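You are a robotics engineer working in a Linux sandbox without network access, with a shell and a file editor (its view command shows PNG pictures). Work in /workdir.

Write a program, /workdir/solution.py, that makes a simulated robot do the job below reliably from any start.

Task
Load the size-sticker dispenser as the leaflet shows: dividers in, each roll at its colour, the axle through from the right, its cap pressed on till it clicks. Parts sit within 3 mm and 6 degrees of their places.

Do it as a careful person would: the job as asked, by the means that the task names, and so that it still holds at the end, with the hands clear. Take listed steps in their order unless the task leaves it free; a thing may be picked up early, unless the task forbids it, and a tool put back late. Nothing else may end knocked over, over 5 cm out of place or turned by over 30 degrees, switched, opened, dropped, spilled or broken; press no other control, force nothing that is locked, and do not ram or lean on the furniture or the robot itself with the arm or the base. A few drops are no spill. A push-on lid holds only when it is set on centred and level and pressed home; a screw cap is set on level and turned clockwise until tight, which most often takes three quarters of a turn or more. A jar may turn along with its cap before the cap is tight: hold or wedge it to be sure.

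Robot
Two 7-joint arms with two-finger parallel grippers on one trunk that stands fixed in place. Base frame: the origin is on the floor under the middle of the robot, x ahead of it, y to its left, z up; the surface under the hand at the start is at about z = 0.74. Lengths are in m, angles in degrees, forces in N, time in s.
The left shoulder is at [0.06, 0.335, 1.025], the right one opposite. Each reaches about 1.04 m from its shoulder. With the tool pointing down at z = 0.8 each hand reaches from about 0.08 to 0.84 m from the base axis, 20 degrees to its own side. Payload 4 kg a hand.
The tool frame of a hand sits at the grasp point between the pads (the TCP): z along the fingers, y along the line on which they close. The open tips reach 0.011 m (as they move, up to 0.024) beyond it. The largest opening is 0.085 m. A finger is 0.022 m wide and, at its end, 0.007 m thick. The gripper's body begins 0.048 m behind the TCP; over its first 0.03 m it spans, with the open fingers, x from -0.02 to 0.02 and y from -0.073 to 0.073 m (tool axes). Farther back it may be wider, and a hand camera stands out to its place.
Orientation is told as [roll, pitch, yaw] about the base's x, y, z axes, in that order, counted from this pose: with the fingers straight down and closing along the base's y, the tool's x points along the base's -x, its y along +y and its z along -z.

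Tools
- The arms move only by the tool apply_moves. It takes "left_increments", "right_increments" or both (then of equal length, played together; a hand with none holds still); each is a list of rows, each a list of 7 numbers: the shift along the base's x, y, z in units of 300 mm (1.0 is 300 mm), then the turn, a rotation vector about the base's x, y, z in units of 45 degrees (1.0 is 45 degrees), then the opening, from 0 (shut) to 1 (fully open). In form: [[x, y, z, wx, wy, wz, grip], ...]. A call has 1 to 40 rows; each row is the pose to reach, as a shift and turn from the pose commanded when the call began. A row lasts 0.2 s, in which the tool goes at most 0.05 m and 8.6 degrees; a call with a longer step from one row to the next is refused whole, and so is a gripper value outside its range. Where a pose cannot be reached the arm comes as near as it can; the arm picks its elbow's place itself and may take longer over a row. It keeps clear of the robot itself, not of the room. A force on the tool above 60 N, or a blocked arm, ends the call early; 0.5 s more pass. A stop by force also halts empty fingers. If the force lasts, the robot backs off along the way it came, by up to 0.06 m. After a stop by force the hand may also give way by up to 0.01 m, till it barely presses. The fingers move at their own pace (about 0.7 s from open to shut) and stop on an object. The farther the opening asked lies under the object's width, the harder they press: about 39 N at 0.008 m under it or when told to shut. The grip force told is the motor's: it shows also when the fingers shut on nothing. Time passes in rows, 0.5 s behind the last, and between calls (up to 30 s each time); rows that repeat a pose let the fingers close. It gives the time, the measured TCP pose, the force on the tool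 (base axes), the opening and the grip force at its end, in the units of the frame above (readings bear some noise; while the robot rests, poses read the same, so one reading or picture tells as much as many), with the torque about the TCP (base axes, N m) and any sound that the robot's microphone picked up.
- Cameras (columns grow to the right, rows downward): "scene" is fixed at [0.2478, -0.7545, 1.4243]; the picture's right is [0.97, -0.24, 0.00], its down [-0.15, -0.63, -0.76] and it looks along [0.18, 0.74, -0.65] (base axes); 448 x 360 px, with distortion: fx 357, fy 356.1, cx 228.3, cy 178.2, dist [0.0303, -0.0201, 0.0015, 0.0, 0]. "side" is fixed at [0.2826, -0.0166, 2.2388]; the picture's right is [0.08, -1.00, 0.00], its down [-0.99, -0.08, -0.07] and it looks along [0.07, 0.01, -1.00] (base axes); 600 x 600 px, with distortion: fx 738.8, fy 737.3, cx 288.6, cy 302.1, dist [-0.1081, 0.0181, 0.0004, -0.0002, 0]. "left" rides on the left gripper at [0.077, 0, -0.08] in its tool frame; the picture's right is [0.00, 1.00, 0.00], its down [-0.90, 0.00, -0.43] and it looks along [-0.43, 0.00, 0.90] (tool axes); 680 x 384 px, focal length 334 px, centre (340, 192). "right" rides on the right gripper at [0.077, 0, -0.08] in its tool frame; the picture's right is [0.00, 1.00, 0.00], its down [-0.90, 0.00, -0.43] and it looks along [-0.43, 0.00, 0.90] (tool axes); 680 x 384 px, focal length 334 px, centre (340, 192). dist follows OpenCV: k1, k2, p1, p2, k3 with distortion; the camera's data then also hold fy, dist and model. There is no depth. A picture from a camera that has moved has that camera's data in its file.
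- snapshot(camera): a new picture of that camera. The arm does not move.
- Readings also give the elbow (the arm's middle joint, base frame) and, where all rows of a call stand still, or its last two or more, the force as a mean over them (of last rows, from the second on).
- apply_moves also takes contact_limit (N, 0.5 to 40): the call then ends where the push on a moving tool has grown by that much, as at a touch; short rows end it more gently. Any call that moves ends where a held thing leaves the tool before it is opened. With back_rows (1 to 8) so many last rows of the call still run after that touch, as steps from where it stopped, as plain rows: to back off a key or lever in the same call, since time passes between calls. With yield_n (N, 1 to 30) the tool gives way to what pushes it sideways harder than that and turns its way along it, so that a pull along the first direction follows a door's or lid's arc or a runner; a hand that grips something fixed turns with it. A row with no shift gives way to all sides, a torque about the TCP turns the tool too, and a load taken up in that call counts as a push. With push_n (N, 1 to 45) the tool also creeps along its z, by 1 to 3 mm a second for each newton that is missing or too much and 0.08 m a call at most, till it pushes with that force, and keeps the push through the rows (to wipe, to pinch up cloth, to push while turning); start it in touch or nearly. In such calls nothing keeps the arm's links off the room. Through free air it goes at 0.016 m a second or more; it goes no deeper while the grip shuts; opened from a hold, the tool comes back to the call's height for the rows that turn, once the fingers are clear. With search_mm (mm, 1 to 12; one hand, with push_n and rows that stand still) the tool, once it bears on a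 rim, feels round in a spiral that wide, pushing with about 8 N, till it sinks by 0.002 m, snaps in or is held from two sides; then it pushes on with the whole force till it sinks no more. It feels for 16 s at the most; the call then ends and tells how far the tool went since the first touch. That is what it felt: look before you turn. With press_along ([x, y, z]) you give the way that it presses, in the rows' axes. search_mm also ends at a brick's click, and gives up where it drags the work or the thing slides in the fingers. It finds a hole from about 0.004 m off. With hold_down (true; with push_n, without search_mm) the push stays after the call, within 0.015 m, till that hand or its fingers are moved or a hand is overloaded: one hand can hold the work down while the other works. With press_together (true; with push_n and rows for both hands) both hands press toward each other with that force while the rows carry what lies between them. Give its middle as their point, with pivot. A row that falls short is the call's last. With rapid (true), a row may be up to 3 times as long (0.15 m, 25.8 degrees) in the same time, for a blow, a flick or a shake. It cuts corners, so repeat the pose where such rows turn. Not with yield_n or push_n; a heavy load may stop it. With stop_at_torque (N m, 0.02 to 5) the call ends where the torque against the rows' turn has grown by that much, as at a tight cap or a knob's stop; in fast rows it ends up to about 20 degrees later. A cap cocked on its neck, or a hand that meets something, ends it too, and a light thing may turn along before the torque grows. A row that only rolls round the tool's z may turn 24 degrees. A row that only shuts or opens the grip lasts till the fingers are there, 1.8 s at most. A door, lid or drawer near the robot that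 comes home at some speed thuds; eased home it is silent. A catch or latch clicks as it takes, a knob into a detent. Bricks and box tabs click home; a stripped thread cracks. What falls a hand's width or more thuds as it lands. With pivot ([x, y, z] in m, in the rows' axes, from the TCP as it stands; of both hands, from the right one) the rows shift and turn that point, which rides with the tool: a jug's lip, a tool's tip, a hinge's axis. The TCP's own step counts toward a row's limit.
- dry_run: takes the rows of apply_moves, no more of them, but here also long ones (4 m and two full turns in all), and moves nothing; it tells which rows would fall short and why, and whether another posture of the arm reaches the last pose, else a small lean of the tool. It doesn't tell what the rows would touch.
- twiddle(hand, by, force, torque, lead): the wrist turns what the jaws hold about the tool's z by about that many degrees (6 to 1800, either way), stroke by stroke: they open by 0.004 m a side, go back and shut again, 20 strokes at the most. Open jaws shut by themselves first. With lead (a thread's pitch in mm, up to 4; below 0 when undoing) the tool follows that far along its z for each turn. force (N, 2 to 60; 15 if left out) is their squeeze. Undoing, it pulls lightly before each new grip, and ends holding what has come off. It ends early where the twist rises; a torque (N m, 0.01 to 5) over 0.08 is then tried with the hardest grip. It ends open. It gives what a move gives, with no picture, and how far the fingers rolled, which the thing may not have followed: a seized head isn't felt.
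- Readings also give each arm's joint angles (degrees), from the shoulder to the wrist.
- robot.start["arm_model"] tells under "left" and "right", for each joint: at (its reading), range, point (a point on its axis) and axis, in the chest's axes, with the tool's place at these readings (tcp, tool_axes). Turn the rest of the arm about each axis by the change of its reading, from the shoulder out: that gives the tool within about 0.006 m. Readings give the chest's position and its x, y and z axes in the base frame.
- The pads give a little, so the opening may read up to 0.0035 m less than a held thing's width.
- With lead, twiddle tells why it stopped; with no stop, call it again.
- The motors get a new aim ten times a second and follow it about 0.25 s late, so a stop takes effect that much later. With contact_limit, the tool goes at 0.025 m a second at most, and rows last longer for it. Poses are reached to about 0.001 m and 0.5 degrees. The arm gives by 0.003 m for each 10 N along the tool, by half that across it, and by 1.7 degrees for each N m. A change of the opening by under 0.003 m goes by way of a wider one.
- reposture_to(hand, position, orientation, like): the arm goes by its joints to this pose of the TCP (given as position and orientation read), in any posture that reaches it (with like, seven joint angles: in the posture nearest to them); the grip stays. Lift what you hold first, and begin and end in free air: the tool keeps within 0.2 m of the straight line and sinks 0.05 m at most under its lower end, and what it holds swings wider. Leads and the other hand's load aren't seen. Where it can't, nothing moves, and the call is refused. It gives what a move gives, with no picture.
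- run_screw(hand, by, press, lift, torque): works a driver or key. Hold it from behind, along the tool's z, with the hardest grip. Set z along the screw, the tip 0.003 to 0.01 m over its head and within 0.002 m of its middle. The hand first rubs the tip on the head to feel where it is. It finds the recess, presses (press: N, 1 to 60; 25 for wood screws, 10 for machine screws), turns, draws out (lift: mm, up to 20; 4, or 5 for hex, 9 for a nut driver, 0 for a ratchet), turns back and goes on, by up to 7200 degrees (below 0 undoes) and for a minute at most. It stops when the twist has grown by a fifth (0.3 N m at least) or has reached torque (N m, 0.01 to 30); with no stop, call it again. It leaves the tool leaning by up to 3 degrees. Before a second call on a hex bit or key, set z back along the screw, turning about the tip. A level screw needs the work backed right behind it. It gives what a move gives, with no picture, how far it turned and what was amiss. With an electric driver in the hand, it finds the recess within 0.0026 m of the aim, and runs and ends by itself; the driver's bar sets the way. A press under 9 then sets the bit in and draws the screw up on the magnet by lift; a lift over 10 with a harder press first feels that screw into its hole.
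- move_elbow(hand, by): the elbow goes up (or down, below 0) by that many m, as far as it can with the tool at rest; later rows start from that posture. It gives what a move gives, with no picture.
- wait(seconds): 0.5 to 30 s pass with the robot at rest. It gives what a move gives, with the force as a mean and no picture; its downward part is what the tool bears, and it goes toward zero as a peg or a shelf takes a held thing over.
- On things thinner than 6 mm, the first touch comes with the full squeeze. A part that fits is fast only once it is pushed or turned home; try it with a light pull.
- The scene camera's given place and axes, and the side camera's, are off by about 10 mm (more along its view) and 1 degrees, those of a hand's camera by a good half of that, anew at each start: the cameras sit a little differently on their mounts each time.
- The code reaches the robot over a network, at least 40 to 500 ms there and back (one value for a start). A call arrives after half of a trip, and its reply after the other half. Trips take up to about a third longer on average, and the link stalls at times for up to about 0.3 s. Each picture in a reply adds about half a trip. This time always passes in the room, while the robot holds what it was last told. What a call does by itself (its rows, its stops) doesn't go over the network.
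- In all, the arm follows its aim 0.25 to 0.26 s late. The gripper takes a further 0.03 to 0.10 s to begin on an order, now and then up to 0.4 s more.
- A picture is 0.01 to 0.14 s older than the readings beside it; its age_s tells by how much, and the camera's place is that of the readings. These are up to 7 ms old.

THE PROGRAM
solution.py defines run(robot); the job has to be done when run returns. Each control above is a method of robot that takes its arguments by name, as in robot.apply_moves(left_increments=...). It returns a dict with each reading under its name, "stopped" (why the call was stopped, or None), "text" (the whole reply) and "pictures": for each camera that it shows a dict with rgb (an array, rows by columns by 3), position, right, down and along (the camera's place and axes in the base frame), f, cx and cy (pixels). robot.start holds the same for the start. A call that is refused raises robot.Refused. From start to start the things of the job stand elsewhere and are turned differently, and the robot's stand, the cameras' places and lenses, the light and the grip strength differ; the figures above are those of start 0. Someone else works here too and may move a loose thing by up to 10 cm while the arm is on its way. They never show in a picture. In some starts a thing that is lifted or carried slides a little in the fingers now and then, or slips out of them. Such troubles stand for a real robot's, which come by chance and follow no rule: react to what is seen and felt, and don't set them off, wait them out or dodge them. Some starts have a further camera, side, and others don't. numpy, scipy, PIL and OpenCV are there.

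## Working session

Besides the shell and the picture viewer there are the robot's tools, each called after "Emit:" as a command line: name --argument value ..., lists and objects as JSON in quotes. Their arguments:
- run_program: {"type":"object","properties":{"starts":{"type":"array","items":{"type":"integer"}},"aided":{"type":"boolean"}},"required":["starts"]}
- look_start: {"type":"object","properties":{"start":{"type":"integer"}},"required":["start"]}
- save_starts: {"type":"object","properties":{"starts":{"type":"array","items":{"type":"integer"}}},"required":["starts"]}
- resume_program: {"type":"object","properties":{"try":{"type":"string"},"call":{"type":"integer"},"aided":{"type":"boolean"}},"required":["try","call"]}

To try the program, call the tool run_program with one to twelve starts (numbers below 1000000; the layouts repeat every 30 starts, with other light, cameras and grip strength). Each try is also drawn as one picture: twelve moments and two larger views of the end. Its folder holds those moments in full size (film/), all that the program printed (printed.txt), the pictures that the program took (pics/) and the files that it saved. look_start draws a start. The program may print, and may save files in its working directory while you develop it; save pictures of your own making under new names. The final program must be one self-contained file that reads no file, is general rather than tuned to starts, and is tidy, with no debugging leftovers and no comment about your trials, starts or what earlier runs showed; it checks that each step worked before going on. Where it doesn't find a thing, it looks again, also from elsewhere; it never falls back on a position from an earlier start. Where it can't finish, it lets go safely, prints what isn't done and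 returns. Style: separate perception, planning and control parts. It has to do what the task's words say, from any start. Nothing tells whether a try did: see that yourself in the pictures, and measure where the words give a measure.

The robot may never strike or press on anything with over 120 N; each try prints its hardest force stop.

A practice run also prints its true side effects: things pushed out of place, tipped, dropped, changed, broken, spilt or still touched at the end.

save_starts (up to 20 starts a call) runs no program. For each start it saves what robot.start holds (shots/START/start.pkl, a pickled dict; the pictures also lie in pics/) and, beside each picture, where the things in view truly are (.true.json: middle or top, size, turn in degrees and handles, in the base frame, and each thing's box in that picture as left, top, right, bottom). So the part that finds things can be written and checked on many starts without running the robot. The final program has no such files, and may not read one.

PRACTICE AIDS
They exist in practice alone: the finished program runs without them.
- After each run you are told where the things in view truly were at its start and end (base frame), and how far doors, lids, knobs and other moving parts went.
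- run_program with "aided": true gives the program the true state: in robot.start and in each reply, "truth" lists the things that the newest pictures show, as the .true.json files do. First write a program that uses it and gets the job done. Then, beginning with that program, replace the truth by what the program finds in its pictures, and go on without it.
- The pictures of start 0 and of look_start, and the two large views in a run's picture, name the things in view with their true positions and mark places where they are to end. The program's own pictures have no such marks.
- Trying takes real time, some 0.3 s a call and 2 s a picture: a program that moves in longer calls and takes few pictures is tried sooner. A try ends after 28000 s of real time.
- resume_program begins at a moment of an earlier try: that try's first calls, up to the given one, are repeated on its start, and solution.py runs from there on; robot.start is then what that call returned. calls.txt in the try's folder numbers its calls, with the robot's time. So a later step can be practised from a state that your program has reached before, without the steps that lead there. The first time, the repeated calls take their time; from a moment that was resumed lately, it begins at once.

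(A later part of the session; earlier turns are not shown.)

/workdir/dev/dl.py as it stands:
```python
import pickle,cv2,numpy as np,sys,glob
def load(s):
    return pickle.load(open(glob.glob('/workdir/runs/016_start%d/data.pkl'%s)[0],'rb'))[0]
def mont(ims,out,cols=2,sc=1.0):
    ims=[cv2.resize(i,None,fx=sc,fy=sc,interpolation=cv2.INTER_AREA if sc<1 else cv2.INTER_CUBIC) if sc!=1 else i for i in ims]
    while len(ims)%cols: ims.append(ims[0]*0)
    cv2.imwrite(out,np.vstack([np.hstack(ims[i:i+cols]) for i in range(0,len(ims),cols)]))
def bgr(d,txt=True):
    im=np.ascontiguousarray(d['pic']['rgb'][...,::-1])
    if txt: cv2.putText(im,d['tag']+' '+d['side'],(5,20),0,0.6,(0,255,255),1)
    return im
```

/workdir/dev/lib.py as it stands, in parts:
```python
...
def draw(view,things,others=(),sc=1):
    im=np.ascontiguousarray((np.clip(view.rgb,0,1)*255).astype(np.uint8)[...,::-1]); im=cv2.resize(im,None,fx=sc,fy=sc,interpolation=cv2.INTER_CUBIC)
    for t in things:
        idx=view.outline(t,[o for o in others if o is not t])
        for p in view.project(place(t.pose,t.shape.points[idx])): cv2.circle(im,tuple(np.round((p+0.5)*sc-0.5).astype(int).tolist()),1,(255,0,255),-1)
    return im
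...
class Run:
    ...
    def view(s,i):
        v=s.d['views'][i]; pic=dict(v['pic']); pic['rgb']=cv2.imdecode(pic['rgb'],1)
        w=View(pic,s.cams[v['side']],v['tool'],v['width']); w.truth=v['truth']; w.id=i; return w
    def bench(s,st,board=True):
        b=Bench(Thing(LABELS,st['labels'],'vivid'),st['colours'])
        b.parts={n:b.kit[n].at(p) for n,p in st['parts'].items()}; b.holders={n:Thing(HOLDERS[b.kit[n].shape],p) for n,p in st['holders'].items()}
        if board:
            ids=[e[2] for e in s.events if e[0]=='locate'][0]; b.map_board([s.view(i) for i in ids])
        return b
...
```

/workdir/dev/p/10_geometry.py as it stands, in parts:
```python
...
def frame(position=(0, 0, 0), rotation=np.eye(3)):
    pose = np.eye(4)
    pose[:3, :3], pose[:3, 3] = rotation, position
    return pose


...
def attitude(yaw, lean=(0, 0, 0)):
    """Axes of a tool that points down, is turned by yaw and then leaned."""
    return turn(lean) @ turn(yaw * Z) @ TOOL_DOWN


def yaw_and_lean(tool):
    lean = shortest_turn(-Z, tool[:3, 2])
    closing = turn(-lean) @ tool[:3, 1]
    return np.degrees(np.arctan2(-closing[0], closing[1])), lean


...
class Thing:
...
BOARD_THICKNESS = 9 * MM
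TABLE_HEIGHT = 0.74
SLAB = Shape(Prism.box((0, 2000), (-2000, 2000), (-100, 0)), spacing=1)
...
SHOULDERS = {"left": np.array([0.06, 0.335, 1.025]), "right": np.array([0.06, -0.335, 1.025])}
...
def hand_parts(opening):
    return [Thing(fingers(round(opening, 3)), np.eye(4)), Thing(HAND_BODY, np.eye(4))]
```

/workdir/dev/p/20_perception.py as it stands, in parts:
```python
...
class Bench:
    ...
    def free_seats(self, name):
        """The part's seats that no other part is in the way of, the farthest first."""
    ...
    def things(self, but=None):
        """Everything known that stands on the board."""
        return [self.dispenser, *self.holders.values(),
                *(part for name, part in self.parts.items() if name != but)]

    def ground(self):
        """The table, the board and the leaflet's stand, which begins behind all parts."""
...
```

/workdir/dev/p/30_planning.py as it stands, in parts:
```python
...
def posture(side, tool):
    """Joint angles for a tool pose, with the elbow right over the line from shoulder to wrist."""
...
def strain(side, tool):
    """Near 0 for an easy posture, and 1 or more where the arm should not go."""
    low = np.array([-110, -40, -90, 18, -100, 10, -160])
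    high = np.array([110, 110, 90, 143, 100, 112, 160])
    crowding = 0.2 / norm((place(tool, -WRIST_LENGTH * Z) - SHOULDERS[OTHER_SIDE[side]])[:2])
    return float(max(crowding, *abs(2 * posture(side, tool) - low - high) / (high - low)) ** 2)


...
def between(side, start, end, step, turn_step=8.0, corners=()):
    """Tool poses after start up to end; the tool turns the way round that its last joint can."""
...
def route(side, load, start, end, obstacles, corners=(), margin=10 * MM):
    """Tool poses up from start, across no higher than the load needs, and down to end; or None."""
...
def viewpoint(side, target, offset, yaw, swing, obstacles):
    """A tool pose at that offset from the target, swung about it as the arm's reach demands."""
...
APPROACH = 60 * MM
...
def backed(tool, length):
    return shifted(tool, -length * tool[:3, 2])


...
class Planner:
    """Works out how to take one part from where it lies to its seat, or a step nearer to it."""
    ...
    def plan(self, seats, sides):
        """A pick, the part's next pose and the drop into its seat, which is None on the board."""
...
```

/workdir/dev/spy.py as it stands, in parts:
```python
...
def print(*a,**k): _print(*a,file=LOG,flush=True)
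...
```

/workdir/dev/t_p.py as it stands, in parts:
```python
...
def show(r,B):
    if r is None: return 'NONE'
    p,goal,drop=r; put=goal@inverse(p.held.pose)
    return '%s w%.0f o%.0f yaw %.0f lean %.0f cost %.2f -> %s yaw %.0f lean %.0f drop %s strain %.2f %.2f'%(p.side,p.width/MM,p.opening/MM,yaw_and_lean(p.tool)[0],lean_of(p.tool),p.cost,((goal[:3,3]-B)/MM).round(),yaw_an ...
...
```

```bash
cd /workdir/runs && cut -c1-170 029_start120/log.txt | sed -n '24,60p' | grep -v "locate" | head -20; cd ../dev; cat calls.py; python3 calls.py 029_start120 96 112 | cut -c1-220
```

```text
[98 228s]   reposture right [ 63.1  60.8 -17.6  23.8  15.4  96.3 -70.1] [ 66.64  61.41   0.    20.74   0.09  97.8  -66.53]
Setback: the right hand has no way there.
[117 283s]   reposture right [ 65.5  59.5  -3.3  25.1   2.8  95.4 -66.7] [ 66.46  61.28   0.    21.03  -0.13  97.64 -66.28]
Setback: the right hand has no way there.
[135 326s]   reposture right [ 65.4  60.1  -6.5  23.9   6.1  96.  -68.2] [ 66.86  61.31   0.    20.89   0.46  97.6  -67.1 ]
Setback: the right hand has no way there.
from lib import *
r=Run(sys.argv[1]); a,b=int(sys.argv[2]),int(sys.argv[3]); keys=sys.argv[4:]
for i,(n,kw,o) in enumerate(r.d['log'],1):
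    if not a<=i<=b: continue
    tr=[(t['name'][:7],((np.array(t['centre'])-r.B)*1000).round(1).tolist(),t.get('tilt'),t.get('yaw')) for t in o.get('truth') or [] if any(k in t['name'] for k in keys)]
    if n!='apply_moves': print(i,n,kw if n!='reposture_to' else '',tr); continue
    for s in ('left','right'):
      if s+'_increments' in kw:
        print(i,s[0],len(kw[s+'_increments']),kw.get('contact_limit') or '',((np.array(o[s+'_position'])-r.B)*1000).round(1),o[s+'_orientation'],'F',o[s+'_ft_force'],'w%.1f'%(o[s+'_grip_width']*1000),o.get('heard') or '',(o['stopped'] or '').replace('the force on the tool changed by as much as was asked','TOUCH').replace('stopped in ','')[:40],tr)
96 r 14  [-60.2 349.7 170.8] [0.0, 0.1, -179.9] F [0.0, -0.1, -0.6] w84.6   []
97 snapshot {'camera': 'right'} []
98 r 2  [-59.  350.5 209.2] [0.0, 0.1, -179.9] F [-0.4, 0.0, 0.2] w84.6   []
99 reposture_to  []
100 l 10  [ 13.  359.4 277.4] [0.0, 20.0, -180.0] F [0.3, -0.3, 0.3] w85.0   []
101 snapshot {'camera': 'left'} []
102 l 7  [113.  243.3 276.8] [-0.4, 0.0, -179.9] F [0.8, -0.2, -0.4] w85.0   []
103 snapshot {'camera': 'left'} []
104 l 7  [ 12.4 120.7 280. ] [0.2, 20.0, 179.7] F [-0.2, 0.1, 0.1] w85.0   []
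105 snapshot {'camera': 'left'} []
106 l 7  [111.4   0.6 275.6] [0.1, 0.2, 180.0] F [0.1, -0.4, 1.0] w85.0   []
107 snapshot {'camera': 'left'} []
108 l 7  [  12.4 -121.3  278.3] [0.1, 19.9, -180.0] F [0.2, 0.8, 1.0] w85.0   []
109 snapshot {'camera': 'left'} []
110 l 20  [-61.1 610.6 301.4] [-0.1, 0.0, -179.9] F [0.2, 0.4, 0.1] w85.0   []
111 r 11  [ 111.6 -239.1  276.7] [0.1, -0.1, -179.9] F [0.6, -0.6, -0.1] w84.6   []
112 snapshot {'camera': 'right'} []
```

```bash
cd /workdir/dev && cat > t_r.py <<'E'
from t_p import *
PARKED = {"left": frame((0.33, 0.55, 1.05), attitude(180)), "right": frame((0.33, -0.55, 1.05), attitude(180))}
slab=Thing(SLAB, frame((TABLE_HEIGHT + BOARD_THICKNESS + .09) * Z))
r=Run('029_start122'); ev=[e for e in r.events if e[0]=='plan'][-1]; b=r.bench(ev[3]); n=ev[1]
res=Planner(b,n).plan(b.free_seats(n),{'left':0,'right':0.3}); print(show(res,r.B)); p=res[0]
end=backed(p.tool,APPROACH); print(posture('left',end),yaw_and_lean(end),end[:3,3])
for q in between('left',PARKED['left'],end,0.06,20): print(q[:3,3],posture('left',q).round(),'%.2f'%strain('left',q))
r=Run('029_start120'); b=r.bench([e for e in r.events if e[0]=='plan'][-1][3])
t=b.parts['divider 3'].centre
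for side in SHOULDERS:
  for way in [((0, 0.07, 0.13), 180, 0), ((0, 0, 0.14), 180, -32), ((0, -0.07, 0.13), 180, 0)]:
    v=viewpoint(side,t,*way,b.ground()+b.things()+[slab]); print(side,v[:3,3],yaw_and_lean(v),posture(side,v).round(),strain(side,v), route(side,hand_parts(.085),PARKED[side],v,[slab]) is not None)
E
python3 t_r.py
```

```text
left w4 o22 yaw -0 lean 61 cost 2.87 -> [-102.   12.   30.] yaw 30 lean 60 drop None strain 0.76 0.69
[ 93.18  52.2    0.   111.92  78.54  63.4   17.86] (np.float64(-0.08333763489482868), array([ -0.02, -61.36,   0.  ])) [ 0.31 -0.08  0.83]
[0.33 0.5  1.03] [-34.  -0.   0. 110.  -3.  67.  49.] 0.22
[0.33 0.45 1.02] [-29.  -6.   0. 119.  -5.  59.  59.] 0.37
[0.33 0.4  1.  ] [-20. -11.   0. 127.  -6.  51.  65.] 0.56
[0.32 0.36 0.98] [ -7. -15.   0. 135.  -3.  42.  65.] 0.75
[0.32 0.31 0.97] [ 12. -16.   0. 141.   9.  32.  51.] 0.94
[0.32 0.26 0.95] [ 34. -13.   0. 146.  35.  28.  20.] 1.09
[0.32 0.21 0.93] [ 55.  -4.   0. 148.  61.  30. -10.] 1.16
[0.32 0.16 0.92] [ 69.   7.   0. 147.  75.  36. -25.] 1.14
[0.32 0.11 0.9 ] [ 78.  18.   0. 144.  81.  42. -28.] 1.03
[0.31 0.06 0.88] [ 84.  28.   0. 138.  82.  47. -22.] 0.85
[0.31 0.01 0.87] [ 89.  37.   0. 131.  81.  53. -11.] 0.66
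[ 0.31 -0.03  0.85] [ 91.  45.   0. 122.  80.  58.   2.] 0.69
[ 0.31 -0.08  0.83] [ 93.  52.   0. 112.  79.  63.  18.] 0.72
left [0.33 0.29 0.92] (np.float64(180.0), array([ 0., -0.,  0.])) [  9.   6.   0. 127.   0.  47.  -9.] 0.5508537656808966 True
left [0.29 0.21 0.92] (np.float64(178.36419298497728), array([  5.39, -18.25,   0.  ])) [ 50.  -1.   0. 139.  29.  39. -71.] 0.8630946956124848 True
left [0.33 0.15 0.92] (np.float64(180.0), array([ 0., -0.,  0.])) [ 34.  12.   0. 119.  -0.  49. -34.] 0.37139524607717295 True
right [0.33 0.29 0.92] (np.float64(180.0), array([ 0., -0.,  0.])) [ 67.  61.   0.  30.  -0.  90. -67.] 0.661515060524825 True
right [0.24 0.19 0.89] (np.float64(174.67738669890122), array([ 15.73, -41.25,   0.  ])) [  93.   37.    0.  106.   68.   46. -152.] 0.9008979501353578 False
right [0.33 0.15 0.92] (np.float64(180.0), array([ 0., -0.,  0.])) [ 61.  39.   0.  74.  -0.  67. -61.] 0.3726067105486925 True
```

```bash
cd /workdir/runs && grep -n "" 029_start129/log.txt | cut -c1-175 | awk -F: '($1>=14 && $1<=48)' | grep -v "roll v\|axle v\|cap v"; echo; grep -A60 "^\[345 " 029_start129/log.txt | cut -c1-175 | grep -v "divider . v" | head -42
```

```text
15:[53 127s]   locate divider 2 v20-22 0.75 at [-60.2 199.9  40.2] tilt 0.4 yaw -0.1 | err [-0.1  0.   2.3] true tilt 0.0 yaw -90.0  0.1s
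16:[53 127s] PLAN right w4 o22 yaw 180 lean 0 cost 0.30 -> [ 50. -64.  38.] yaw -180 lean 0 drop 0.0 0.4s
17:[57 136s]     grip 4.1 miss [ 1.4   0.11 -0.53] F [0.3 0.3 0.3]
18:TEST drop divider 2 at [-50.3 191.2  64. ]
19:Setback: the part left the fingers.
26:[77 160s]   locate divider 1 v23-29 0.64 at [-59.5 239.6  38.3] tilt 0.8 yaw -179.7 | err [ 0.6 -0.3  0.3] true tilt 0.0 yaw -90.0  0.2s
27:[77 160s]   locate divider 3 v23-29 0.81 at [-48.4 190.9  60.6] tilt 1.3 yaw 179.9 | err [ 0.7 -0.   0.7] true tilt 0.0 yaw -90.0  3.4s
28:[77 160s]   locate divider 4 v23-29 0.64 at [-59.5 279.6  38. ] tilt 0.8 yaw 0.3 | err [ 0.6 -0.3  0.1] true tilt 0.0 yaw -90.0  0.1s
29:[77 160s]   locate divider 5 v23-29 0.66 at [-60.  359.7  38.1] tilt 0.6 yaw 0.2 | err [ 0.1 -0.2  0.2] true tilt 0.0 yaw -90.0  0.1s
32:[77 160s]   locate divider 2 v23-29 0.57 at [-60.  319.7  39.4] tilt 0.8 yaw 179.9 | err [ 0.1 -0.2  1.4] true tilt 0.0 yaw -90.0  7.5s
33:[83 187s]   locate divider 3 v30-32 0.78 at [-49.4 191.2  60.9] tilt 0.8 yaw 179.8 | err [-0.3  0.4  1. ] true tilt 0.0 yaw -90.0  0.1s
34:[83 187s] PLAN right w4 o22 yaw 180 lean 1 cost 0.31 -> [ 50. -64.  38.] yaw -180 lean 0 drop 0.0 0.2s
35:[87 196s]     grip 3.8 miss [-0.61 -0.43 -0.29] F [ 0.  -0.6 -0.3]
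36:[92 217s]     touch right short [-0.2 -0.6  2.4] [0.7 0.3 0.9]
37:[101 228s]   locate divider 3 v34-36 0.80 at [ 49.4 -64.1  46.7] tilt 0.1 yaw -179.9 | err [-0.5 -0.   0.8] true tilt 0.0 yaw -90.0 SEATED 0.1s
38:[107 237s]   locate divider 1 v37-39 0.75 at [-60.5 240.   38.9] tilt 0.7 yaw 180.0 | err [-0.4  0.2  1. ] true tilt 0.0 yaw -90.0  0.2s
39:[107 237s] PLAN right w4 o22 yaw -180 lean 1 cost 0.34 -> [ 50. -32.  38.] yaw -180 lean 0 drop 0.0 0.4s
40:[111 246s]     grip 4.0 miss [-0.33 -0.22  0.25] F [-1.   0.   0.2]
41:[113 250s]     touch right short [-110.4  266.7  -10.3] [ 0.7  4.1 -0.6]
42:Setback: the part met something on its way.
43:[114 252s]     touch right short [-79.4  82.3  19.3] [ 0.2 -0.9  2.4]
44:[115 252s]     touch right short [ -0.5  -0.5 105.7] [ 0.5 -1.2  0.5]

[345 768s]   track False v109 [50.  0. 38.] 0.02
[345 768s]   locate orange roll v109-111 0.83 at [150.3  74.7  28.2] tilt 90.0 yaw -179.9 | err [ 0.4 -0.2  1.3] true tilt 90.0 yaw 0.0  0.1s
[345 768s] PLAN right w25 o45 yaw -180 lean 0 cost 1.21 -> [141.9  11.9  28. ] yaw -90 lean 0 drop None 1.3s
[349 778s]     grip 24.7 miss [-0.53  0.   -0.22] F [0.  0.  0.6]
[352 787s]     touch right short [-0.1  0.7  5.4] [-0.1 -0.6 -0.4]
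[361 800s]   locate orange roll v112-114 0.88 at [141.5  12.2  28. ] tilt 89.4 yaw -90.2 | err [0.6 0.3 1. ] true tilt 90.0 yaw 90.0  0.1s
[361 800s] PLAN right w56 o77 yaw 180 lean 1 cost 0.26 -> [ 50. -80.  38.] yaw 90 lean 0 drop 0.009000000000000001 0.4s
[365 809s]     grip 55.1 miss [-0.36 -0.2  -0.26] F [-0.6  0.   0.6]
[368 816s]   track False v115 [50.  0. 38.] 0.02
[379 838s]   locate orange roll v116-118 0.78 at [ 50.2 -80.4  38.3] tilt 89.4 yaw 180.0 | err [ 0.3 -0.3  0.3] true tilt 90.0 yaw -1.0 SEATED 0.1s
[385 845s]   locate purple roll v119-121 0.83 at [ 100.5 -270.    28.4] tilt 90.0 yaw -180.0 | err [0.6 0.1 1.5] true tilt 90.0 yaw 0.0  0.1s
[385 845s] PLAN right w56 o77 yaw -90 lean 0 cost 0.36 -> [ 50. -48.  38.] yaw -90 lean 0 drop 0.009000000000000001 0.4s
[389 857s]     grip 55.8 miss [ 0.01 -0.11 -0.59] F [-0.4 -0.6  0.1]
[392 869s]   track False v122 [50.  0. 38.] 0.02
[394 873s]     touch right short [65.   0.3 24.4] [ 0.9  0.6 -0.4]
[397 879s]     touch right short [65.1  0.4 24.6] [ 1.5  0.2 -0.1]
[400 885s]     touch right short [65.3  0.7 24.4] [ 2.1  0.8 -0.1]
[403 892s]     touch right short [65.3  0.2 32.4] [ 1.6 -0.8  0.1]
[406 898s]     touch right short [64.8 -0.4 33.8] [ 0.8  0.6 -0.1]
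[409 904s]     touch right short [65.  -0.1 32.6] [ 1.2 -0.2  0.5]
Setback: the part does not go into its seat.
[411 910s]     touch right short [-0.1  0.1  4. ] [-0.3  0.  -0.4]
TEST drop purple roll at [143.6 -50.8  54. ]
[429 934s]   locate red roll v123-129 0.90 at [50.5 80.6 39.2] tilt 90.5 yaw 0.4 | err [ 0.6 -0.2  1.2] true tilt 90.0 yaw -180.0 SEATED 0.2s
[429 934s]   locate yellow roll v123-129 0.87 at [50.4 47.7 38.7] tilt 89.4 yaw 179.9 | err [ 0.5 -0.2  0.8] true tilt 90.0 yaw 0.0 SEATED 0.2s
[429 934s]   locate green roll v123-129 0.81 at [50.2 14.9 38.6] tilt 92.0 yaw -0.0 | err [ 0.3 -1.   0.6] true tilt 90.0 yaw -180.0 SEATED 0.2s
[429 934s]   locate blue roll v123-129 0.86 at [100.4 339.7  28.6] tilt 89.7 yaw 180.0 | err [ 0.5 -0.1  1.7] true tilt 90.0 yaw 0.0  0.2s
[429 934s]   locate orange roll v123-129 0.89 at [ 50.1 -80.6  38.8] tilt 89.0 yaw 179.9 | err [ 0.2 -0.4  0.9] true tilt 90.0 yaw -180.0 SEATED 0.2s
[429 934s]   locate axle v123-129 0.77 at [ -59.9 -255.2   16.6] tilt 90.1 yaw -0.0 | err [ 1.2 -0.1 -0.3] true tilt 90.0 yaw -180.0  3.7s
[429 934s]   locate cap v123-129 0.82 at [-98.8  59.2  10.1] tilt 92.2 yaw 1.4 | err [ 0.3 -0.7  0.2] true tilt 90.0 yaw 0.0  0.5s
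[429 934s]   locate purple roll v123-129 0.40 LOST  4.6s
[430 946s]   reposture right [ 32.9 -25.   60.6 121.1  15.2  54.4  21.7] [-51.5   -7.21   0.   120.15 -18.78  55.84  60.58]
[437 960s]   reposture left [116.8  14.6  94.4 134.   -4.7  17.8 -21.7] [ 38.66   3.33   0.   131.74  46.9   26.51 -77.67]
[440 972s]   track False v130 [50.  0. 38.] 0.02
[440 972s]   locate blue roll v130-132 0.88 at [100.1 339.9  27.9] tilt 90.1 yaw -179.9 | err [0.2 0.1 0.9] true tilt 90.0 yaw 0.0  0.1s
[440 972s] PLAN left w56 o77 yaw 90 lean 0 cost 0.24 -> [ 50. -16.  38.] yaw 90 lean 0 drop 0.009000000000000001 0.7s
[444 984s]     grip 55.5 miss [ 0.62 -0.25  0.25] F [ 0.2 -0.4 -0.4]
[447 1002s]   track False v133 [50.  0. 38.] 0.02
[458 1024s]   locate blue roll v134-136 0.64 at [ 49.9 -15.5  37.8] tilt 90.2 yaw -179.7 | err [ 0.  -0.3 -0.2] true tilt 90.0 yaw 178.0 SEATED 0.1s
[465 1040s]   locate purple roll v137-139 0.85 at [138.5 -55.7  28.1] tilt 90.1 yaw 140.1 | err [-0.3  0.4  1.2] true tilt 90.0 yaw -40.0  1.8s
[471 1052s]   locate purple roll v140-142 0.75 at [138.8 -56.   27.6] tilt 90.6 yaw 140.5 | err [-0.1  0.1  0.7] true tilt 90.0 yaw -40.0  0.1s
[471 1052s] PLAN right w25 o45 yaw 140 lean 1 cost 1.27 -> [  13.9 -164.1   28. ] yaw 150 lean 0 drop None 1.2s
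```

```bash
cd /workdir/dev && python3 calls.py 029_start129 108 118 | cut -c1-200; python3 calls.py 029_start129 386 412 purple| cut -c1-220; python3 - <<'E'
from lib import *
r=Run('029_start129')
cv2.imwrite('/workdir/tmp/a.png',np.vstack([np.hstack([draw(r.view(i),[]) for i in row]) for row in ((119,122),(125,126))]))
for i in (119,122,125,126,127): print(i,[(t['name'][:8],((np.array(t['centre'])-r.B)*1000).round().tolist()) for t in r.view(i).truth if 'purple' in t['name'] or 'disp' in t['name']])
E
```

```text
108 r 6  [-61.4 240.2 129.6] [0.5, 0.7, 179.8] F [-0.1, 0.4, -0.3] w85.1   []
109 r 1  [-61.4 240.1 129.7] [0.5, 0.7, 179.8] F [-0.4, 0.1, 0.6] w22.1   []
110 r 16 4 [-61.1 240.   70.3] [0.1, 0.8, -179.7] F [0.5, 0.5, -0.1] w22.1   []
111 r 1  [-61.2 239.9  70.2] [0.1, 0.8, -179.7] F [-1.0, 0.0, 0.2] w4.0   []
112 r 3 10 [-60.2 239.   83.8] [0.0, 0.8, -179.7] F [-0.2, 0.6, 0.0] w4.0   []
113 r 18 6 [-60.6 234.7 103.1] [-1.3, 1.0, -179.8] F [0.7, 4.1, -0.6] w4.3  row 2 (right hand): TOUCH; the commanded []
114 r 10 6 [-49.7 222.2 105.7] [0.2, 0.6, -179.7] F [0.2, -0.9, 2.4] w4.1  row 3 (right hand): TOUCH; the commanded []
115 r 21 2 [-49.8 222.1 105.7] [0.2, 0.5, -179.8] F [0.5, -1.2, 0.5] w4.1  row 1 (right hand): TOUCH; the commanded []
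116 r 1  [-50.9 222.2 105.9] [-0.3, 0.6, -179.8] F [-0.7, 0.9, -0.1] w13.9   []
117 r 6  [-52.2 222.2 166.6] [0.0, 0.6, -179.8] F [-1.3, -0.5, -0.1] w13.9   []
118 r 9  [ 20.1 358.5 276.2] [-0.2, 0.1, -179.8] F [-0.4, 0.4, 0.4] w13.9   []
386 r 15  [ 100.3 -267.9   91.1] [0.2, 0.0, -89.7] F [-0.2, -1.0, 0.1] w84.6   [('purple ', [99.9, -270.1, 26.9], 90, 0.0)]
387 r 1  [ 100.  -268.2   90.7] [0.2, 0.0, -89.8] F [0.5, 0.2, -0.1] w76.9   [('purple ', [99.9, -270.1, 26.9], 90, 0.0)]
388 r 16 4 [ 100.5 -270.    29.2] [0.0, 0.0, -90.2] F [-0.3, 0.0, -0.4] w76.9   [('purple ', [99.9, -270.1, 26.9], 90, 0.0)]
389 r 1  [ 100.5 -270.1   29.3] [0.1, 0.1, -90.2] F [-0.4, -0.6, 0.1] w55.8   [('purple ', [100.9, -270.1, 26.9], 90, -4.0)]
390 r 3 10 [ 100.6 -269.2   44.6] [0.1, 0.0, -90.2] F [0.3, -0.3, -1.0] w56.1   [('purple ', [100.9, -269.1, 34.9], 90, 176.0)]
391 r 18 6 [144.7 -47.1  71.6] [-0.1, 0.0, -90.3] F [-0.3, 0.2, 0.0] w52.7   [('purple ', [144.9, -54.1, 43.9], 90, 179.0)]
392 snapshot {'camera': 'right'} [('purple ', [144.9, -54.1, 43.9], 90, 179.0)]
393 r 1  [144.7 -47.2  71.5] [-0.1, 0.0, -90.3] F [-0.3, 0.1, -1.0] w52.7   [('purple ', [144.9, -54.1, 43.9], 90, 179.0)]
394 r 40 3 [115.  -47.7  72.2] [-0.1, 0.0, -90.3] F [0.9, 0.6, -0.4] w52.7  row 11 (right hand): TOUCH; the commande [('purple ', [114.9, -54.1, 44.9], 90, 180.0)]
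395 r 8  [144.4 -48.3  71.1] [-0.2, 0.0, -90.3] F [0.4, -0.8, -0.3] w52.7   [('purple ', [144.9, -55.1, 42.9], 90, 180.0)]
396 r 1  [145.3 -46.8  71.6] [-0.1, 0.0, -89.8] F [0.1, -0.2, -0.8] w52.7   [('purple ', [144.9, -54.1, 43.9], 90, 180.0)]
397 r 40 3 [115.1 -46.6  72.4] [0.1, 0.1, -89.7] F [1.5, 0.2, -0.1] w52.7  row 11 (right hand): TOUCH; the commande [('purple ', [114.9, -53.1, 44.9], 90, 175.0)]
398 r 7  [144.5 -46.8  71.7] [0.0, 0.1, -89.7] F [-0.3, 0.8, -0.4] w52.7   [('purple ', [144.9, -54.1, 43.9], 90, 177.0)]
399 r 2  [145.6 -49.4  72.3] [0.0, 0.1, -89.8] F [-0.6, -1.3, -0.2] w52.7   [('purple ', [145.9, -56.1, 43.9], 90, 174.0)]
400 r 40 3 [115.3 -48.3  72.2] [0.0, 0.1, -90.2] F [2.1, 0.8, -0.1] w52.7  row 12 (right hand): TOUCH; the commande [('purple ', [114.9, -55.1, 43.9], 90, 176.0)]
401 r 7  [144.5 -48.4  72.5] [0.0, 0.0, -90.3] F [0.9, -1.3, -0.2] w52.7   [('purple ', [143.9, -55.1, 44.9], 90, 177.0)]
402 r 6  [143.7 -48.6  79.7] [0.0, 0.1, -89.8] F [0.1, 0.4, -0.6] w52.7   [('purple ', [143.9, -55.1, 51.9], 90, 174.0)]
403 r 40 3 [115.3 -47.8  80.2] [0.0, 0.0, -90.2] F [1.6, -0.8, 0.1] w52.7  row 12 (right hand): TOUCH; the commande [('purple ', [114.9, -55.1, 51.9], 90, 178.0)]
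404 r 7  [144.3 -47.2  79.1] [0.0, 0.0, -90.2] F [-0.6, -0.1, -0.1] w52.7   [('purple ', [143.9, -54.1, 50.9], 90, 177.0)]
405 r 2  [144.8 -45.6  80.4] [0.0, 0.0, -89.7] F [0.8, 1.0, -0.3] w52.7   [('purple ', [144.9, -52.1, 51.9], 90, 178.0)]
406 r 40 3 [114.8 -46.4  81.6] [0.0, 0.0, -89.7] F [0.8, 0.6, -0.1] w52.7  row 12 (right hand): TOUCH; the commande [('purple ', [114.9, -53.1, 53.9], 90, 178.0)]
407 r 8  [145.2 -46.4  80.7] [-0.1, 0.0, -89.8] F [0.4, 0.1, 0.3] w52.7   [('purple ', [144.9, -53.1, 52.9], 90, 178.0)]
408 r 3  [144.  -49.6  79.9] [0.0, 0.1, -89.8] F [0.2, -0.2, -0.9] w52.7   [('purple ', [143.9, -57.1, 51.9], 90, 176.0)]
409 r 40 3 [115.  -50.1  80.4] [0.2, 0.0, -90.1] F [1.2, -0.2, 0.5] w52.7  row 12 (right hand): TOUCH; the commande [('purple ', [114.9, -57.1, 52.9], 90, -171.0)]
410 r 8  [145.  -49.7  79.7] [0.2, 0.0, -90.1] F [-0.8, 0.2, -0.3] w52.7   [('purple ', [144.9, -56.1, 51.9], 90, -175.0)]
411 r 9 6 [143.4 -50.8  54.8] [0.0, 0.0, -129.6] F [-0.3, 0.0, -0.4] w52.7  row 9 (right hand): TOUCH; the commanded [('purple ', [138.9, -56.1, 26.9], 90, 141.0)]
412 r 1  [143.4 -50.8  54.7] [0.0, 0.0, -129.6] F [-0.7, -0.1, -1.1] w61.7   [('purple ', [138.9, -56.1, 26.9], 90, -40.0)]
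119 [('purple s', [100.0, -270.0, 27.0]), ('sticker ', [41.0, -0.0, 29.0]), ('dispense', [306.0, -8.0, 123.0])]
122 [('purple s', [145.0, -54.0, 44.0]), ('sticker ', [41.0, -0.0, 29.0]), ('dispense', [306.0, -8.0, 123.0])]
125 [('purple s', [139.0, -56.0, 27.0]), ('sticker ', [41.0, -0.0, 29.0])]
126 [('purple s', [139.0, -56.0, 27.0]), ('sticker ', [41.0, -0.0, 29.0]), ('dispense', [306.0, -8.0, 123.0])]
127 [('purple s', [139.0, -56.0, 27.0]), ('sticker ', [41.0, -0.0, 29.0])]
```

View /workdir/tmp/a.png

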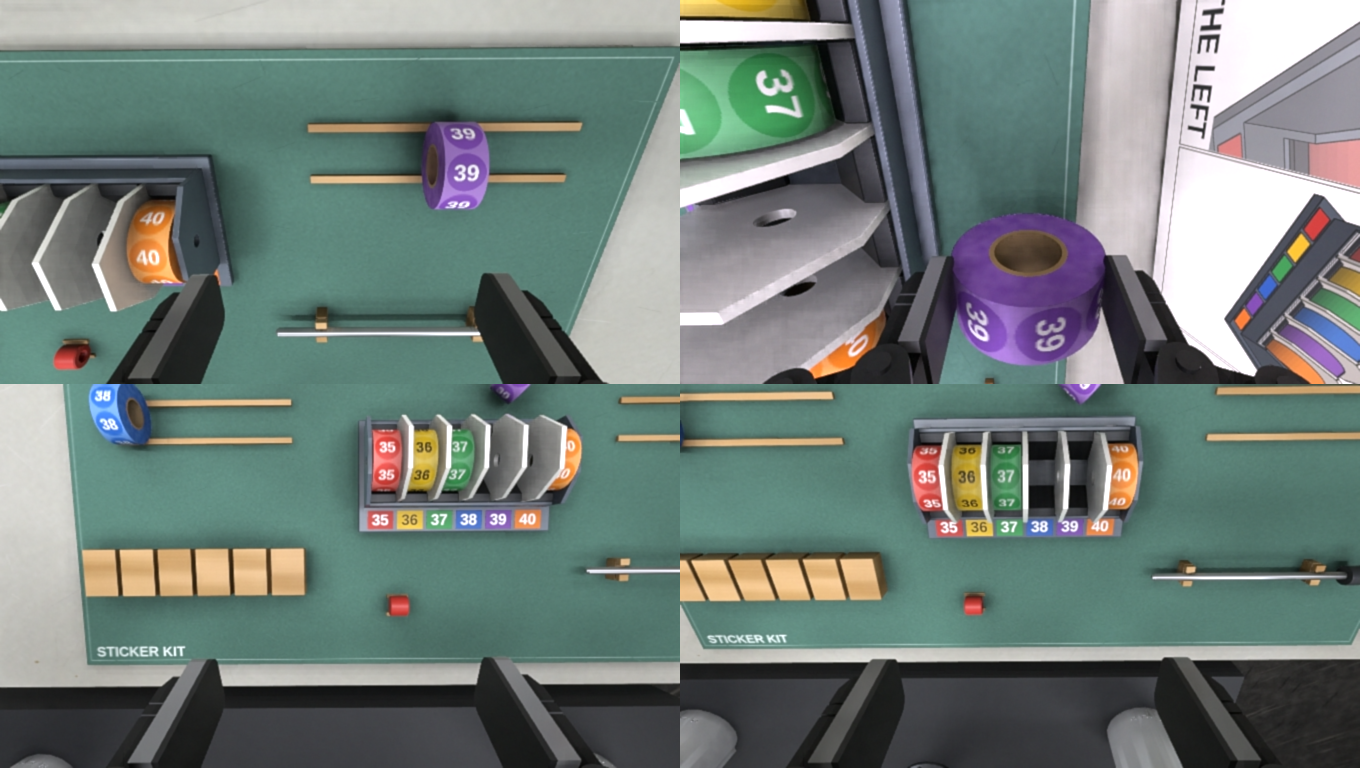

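```bash
cd /workdir/dev && grep -n "^\[208 \|^\[370 \|^\[441 \|^\[676 \|^\[512 " ../runs/029_start134/log.txt | cut -c1-190; python3 calls.py 029_start134 209 215 green | cut -c1-200;  python3 calls.py 029_start134 371 376 yellow | cut -c1-200; python3 calls.py 029_start134 443 447 yellow | cut -c1-200; python3 calls.py 029_start134 677 682 orange | cut -c1-200; python3 - <<'E'
from lib import *
r=Run('029_start134')
cv2.imwrite('/workdir/tmp/a.png',np.vstack([np.hstack([draw(r.view(i),[]) for i in row]) for row in ((87,89),(113,114),(118,124))]))
E
```

```text
60:[208 540s]   locate green roll v65-67 0.81 at [ 100.4 -199.7   28. ] tilt 89.9 yaw 180.0 | err [ 0.4  0.2 -0. ] true tilt 90.0 yaw 0.0  0.1s
61:[208 540s] PLAN right w56 o77 yaw -90 lean 0 cost 0.20 -> [50. 16. 38.] yaw -90 lean 0 drop 0.009000000000000001 0.5s
135:[370 995s]   track False v113 [49.7  0.3 38. ] -0.01
136:[370 995s]   locate yellow roll v113-115 0.87 at [208.4  51.8  18.5] tilt 90.4 yaw -3.5 | err [ 0.4 -0.3 -0.5] true tilt 90.0 yaw -3.0  0.1s
137:[370 995s] PLAN right w56 o77 yaw -93 lean 15 cost 1.20 -> [49.7 48.3 38. ] yaw -90 lean 0 drop 0.0 0.3s
183:[441 1188s]   track False v143 [49.7  0.3 38. ] -0.01
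184:[441 1188s]   locate yellow roll v143-145 0.89 at [208.4  51.9  18.5] tilt 90.2 yaw 176.7 | err [ 0.4 -0.2 -0.5] true tilt 90.0 yaw -3.0  0.1s
185:[441 1188s] PLAN left w56 o77 yaw 87 lean 15 cost 1.40 -> [49.7 48.3 38. ] yaw 90 lean 0 drop 0.0 0.4s
232:[512 1372s]   track False v173 [49.7  0.3 38. ] -0.01
233:[512 1372s]   locate yellow roll v173-175 0.85 at [208.5  52.   18.6] tilt 90.0 yaw 176.5 | err [ 0.5 -0.1 -0.4] true tilt 90.0 yaw -3.0  0.1s
234:[512 1372s] PLAN right w25 o45 yaw 176 lean 0 cost 1.24 -> [140.   24.1  28. ] yaw 90 lean 0 drop None 1.2s
286:[676 1836s]   locate orange roll v216-218 0.88 at [-117.1 -199.3   27.8] tilt 90.2 yaw -60.1 | err [-0.1 -0.4 -0.2] true tilt 90.0 yaw -60.0  0.1s
287:[676 1836s] PLAN left w56 o77 yaw -150 lean 0 cost 0.37 -> [ 50.  -80.5  38. ] yaw -90 lean 0 drop 0.009000000000000001 0.5s
209 r 16  [  99.5 -200.3   90.2] [-0.1, -0.2, -90.2] F [0.1, 0.3, -0.1] w85.2   [('green s', [100.0, -199.9, 28.0], 90, 0.0)]
210 r 1  [  99.7 -200.8   90.2] [0.0, -0.2, -90.2] F [-0.4, -0.5, -0.4] w77.3   [('green s', [100.0, -199.9, 28.0], 90, 0.0)]
211 r 16 4 [ 102.3 -201.2   28.1] [-0.1, -0.1, -89.8] F [-0.2, 0.5, 0.0] w77.3   [('green s', [100.0, -199.9, 28.0], 90, 0.0)]
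212 r 6  [ 101.7 -201.8   90.6] [0.0, -0.1, -89.8] F [-0.1, 0.1, 1.1] w77.3   [('green s', [100.0, -199.9, 28.0], 90, 0.0)]
213 r 19  [-109.4 -488.8  300.2] [0.1, 0.2, 179.7] F [-1.2, -0.1, -0.7] w77.3   [('green s', [100.0, -199.9, 28.0], 90, 0.0)]
214 l 10  [ 19.5 361.9 277.7] [-0.1, 0.1, -179.7] F [0.3, -0.2, 0.0] w85.0   [('green s', [100.0, -199.9, 28.0], 90, 0.0)]
215 snapshot {'camera': 'left'} [('green s', [100.0, -199.9, 28.0], 90, 0.0)]
371 r 16  [189.5  54.8  86.4] [15.3, -0.4, -93.6] F [0.4, -0.3, -0.6] w85.2   [('yellow ', [208.0, 52.1, 19.0], 90, -3.0)]
372 r 1  [189.6  54.7  86.4] [15.3, -0.3, -93.6] F [-0.4, 0.6, -0.1] w77.2   [('yellow ', [208.0, 52.1, 19.0], 90, -3.0)]
373 r 16 4 [204.8  53.2  35.8] [15.1, -0.4, -93.6] F [-0.2, 0.0, 0.1] w77.2  row 13 (right hand): TOUCH; the commande [('yellow ', [208.0, 52.1, 19.0], 90, -3.0)]
374 r 6  [190.1  52.6  95.6] [15.1, -0.4, -93.6] F [0.3, -0.1, 0.9] w77.2   [('yellow ', [208.0, 52.1, 19.0], 90, -3.0)]
375 r 21  [-110.1 -489.4  300.3] [-0.3, 0.0, 179.9] F [0.2, 0.7, 0.5] w77.2   [('yellow ', [208.0, 52.1, 19.0], 90, -3.0)]
376 l 9  [-79.5 358.9 281.7] [-0.1, 19.5, 179.8] F [-0.4, -0.6, 0.1] w85.2   [('yellow ', [208.0, 52.1, 19.0], 90, -3.0)]
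443 l 21  [191.1  52.7  87. ] [-15.3, -0.3, 86.5] F [0.2, 0.1, 0.3] w85.2   [('yellow ', [208.0, 52.1, 19.0], 90, -3.0)]
444 l 1  [191.7  53.8  87.5] [-15.3, -0.2, 86.5] F [0.2, 0.9, -0.4] w76.9   [('yellow ', [208.0, 52.1, 19.0], 90, -3.0)]
445 l 16 4 [204.7  53.   33.9] [-14.9, -0.1, 86.6] F [-0.1, 0.0, -1.1] w76.9  row 16 (left hand): TOUCH; the commanded [('yellow ', [208.0, 52.1, 19.0], 90, -3.0)]
446 l 6  [189.6  53.3  90.7] [-14.9, -0.1, 86.5] F [-1.1, 0.1, 0.4] w76.9   [('yellow ', [208.0, 52.1, 19.0], 90, -3.0)]
447 l 20  [ 17.5 360.3 275.1] [-0.1, 0.1, -179.7] F [0.0, -0.6, 0.4] w76.9   [('yellow ', [208.0, 52.1, 19.0], 90, -3.0)]
677 l 9  [-116.2 -199.2   89.6] [0.2, -0.1, -150.2] F [0.3, 0.2, 0.1] w84.7   [('orange ', [-117.0, -198.9, 28.0], 90, -60.0)]
678 l 1  [-116.6 -199.2   88.9] [0.1, 0.0, -150.2] F [0.7, -0.3, -0.6] w77.0   [('orange ', [-117.0, -198.9, 28.0], 90, -60.0)]
679 l 16 4 [-117.3 -197.4   27.6] [0.1, 0.0, -150.2] F [0.8, -1.3, 0.1] w77.0   [('orange ', [-117.0, -198.9, 28.0], 90, -60.0)]
680 l 6  [-117.  -198.8   87.2] [0.2, -0.1, -150.2] F [0.4, 0.1, -0.2] w77.0   [('orange ', [-117.0, -198.9, 28.0], 90, -60.0)]
681 l 26  [-110.9  611.4  296.8] [-0.2, -0.1, -179.7] F [-0.1, 0.0, -0.4] w77.0   [('orange ', [-117.0, -198.9, 28.0], 90, -60.0)]
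682 r 3  [-108.9 -489.6  300.3] [0.1, 0.1, -179.9] F [0.3, 0.0, -0.6] w84.8   [('orange ', [-117.0, -198.9, 28.0], 90, -60.0)]
```

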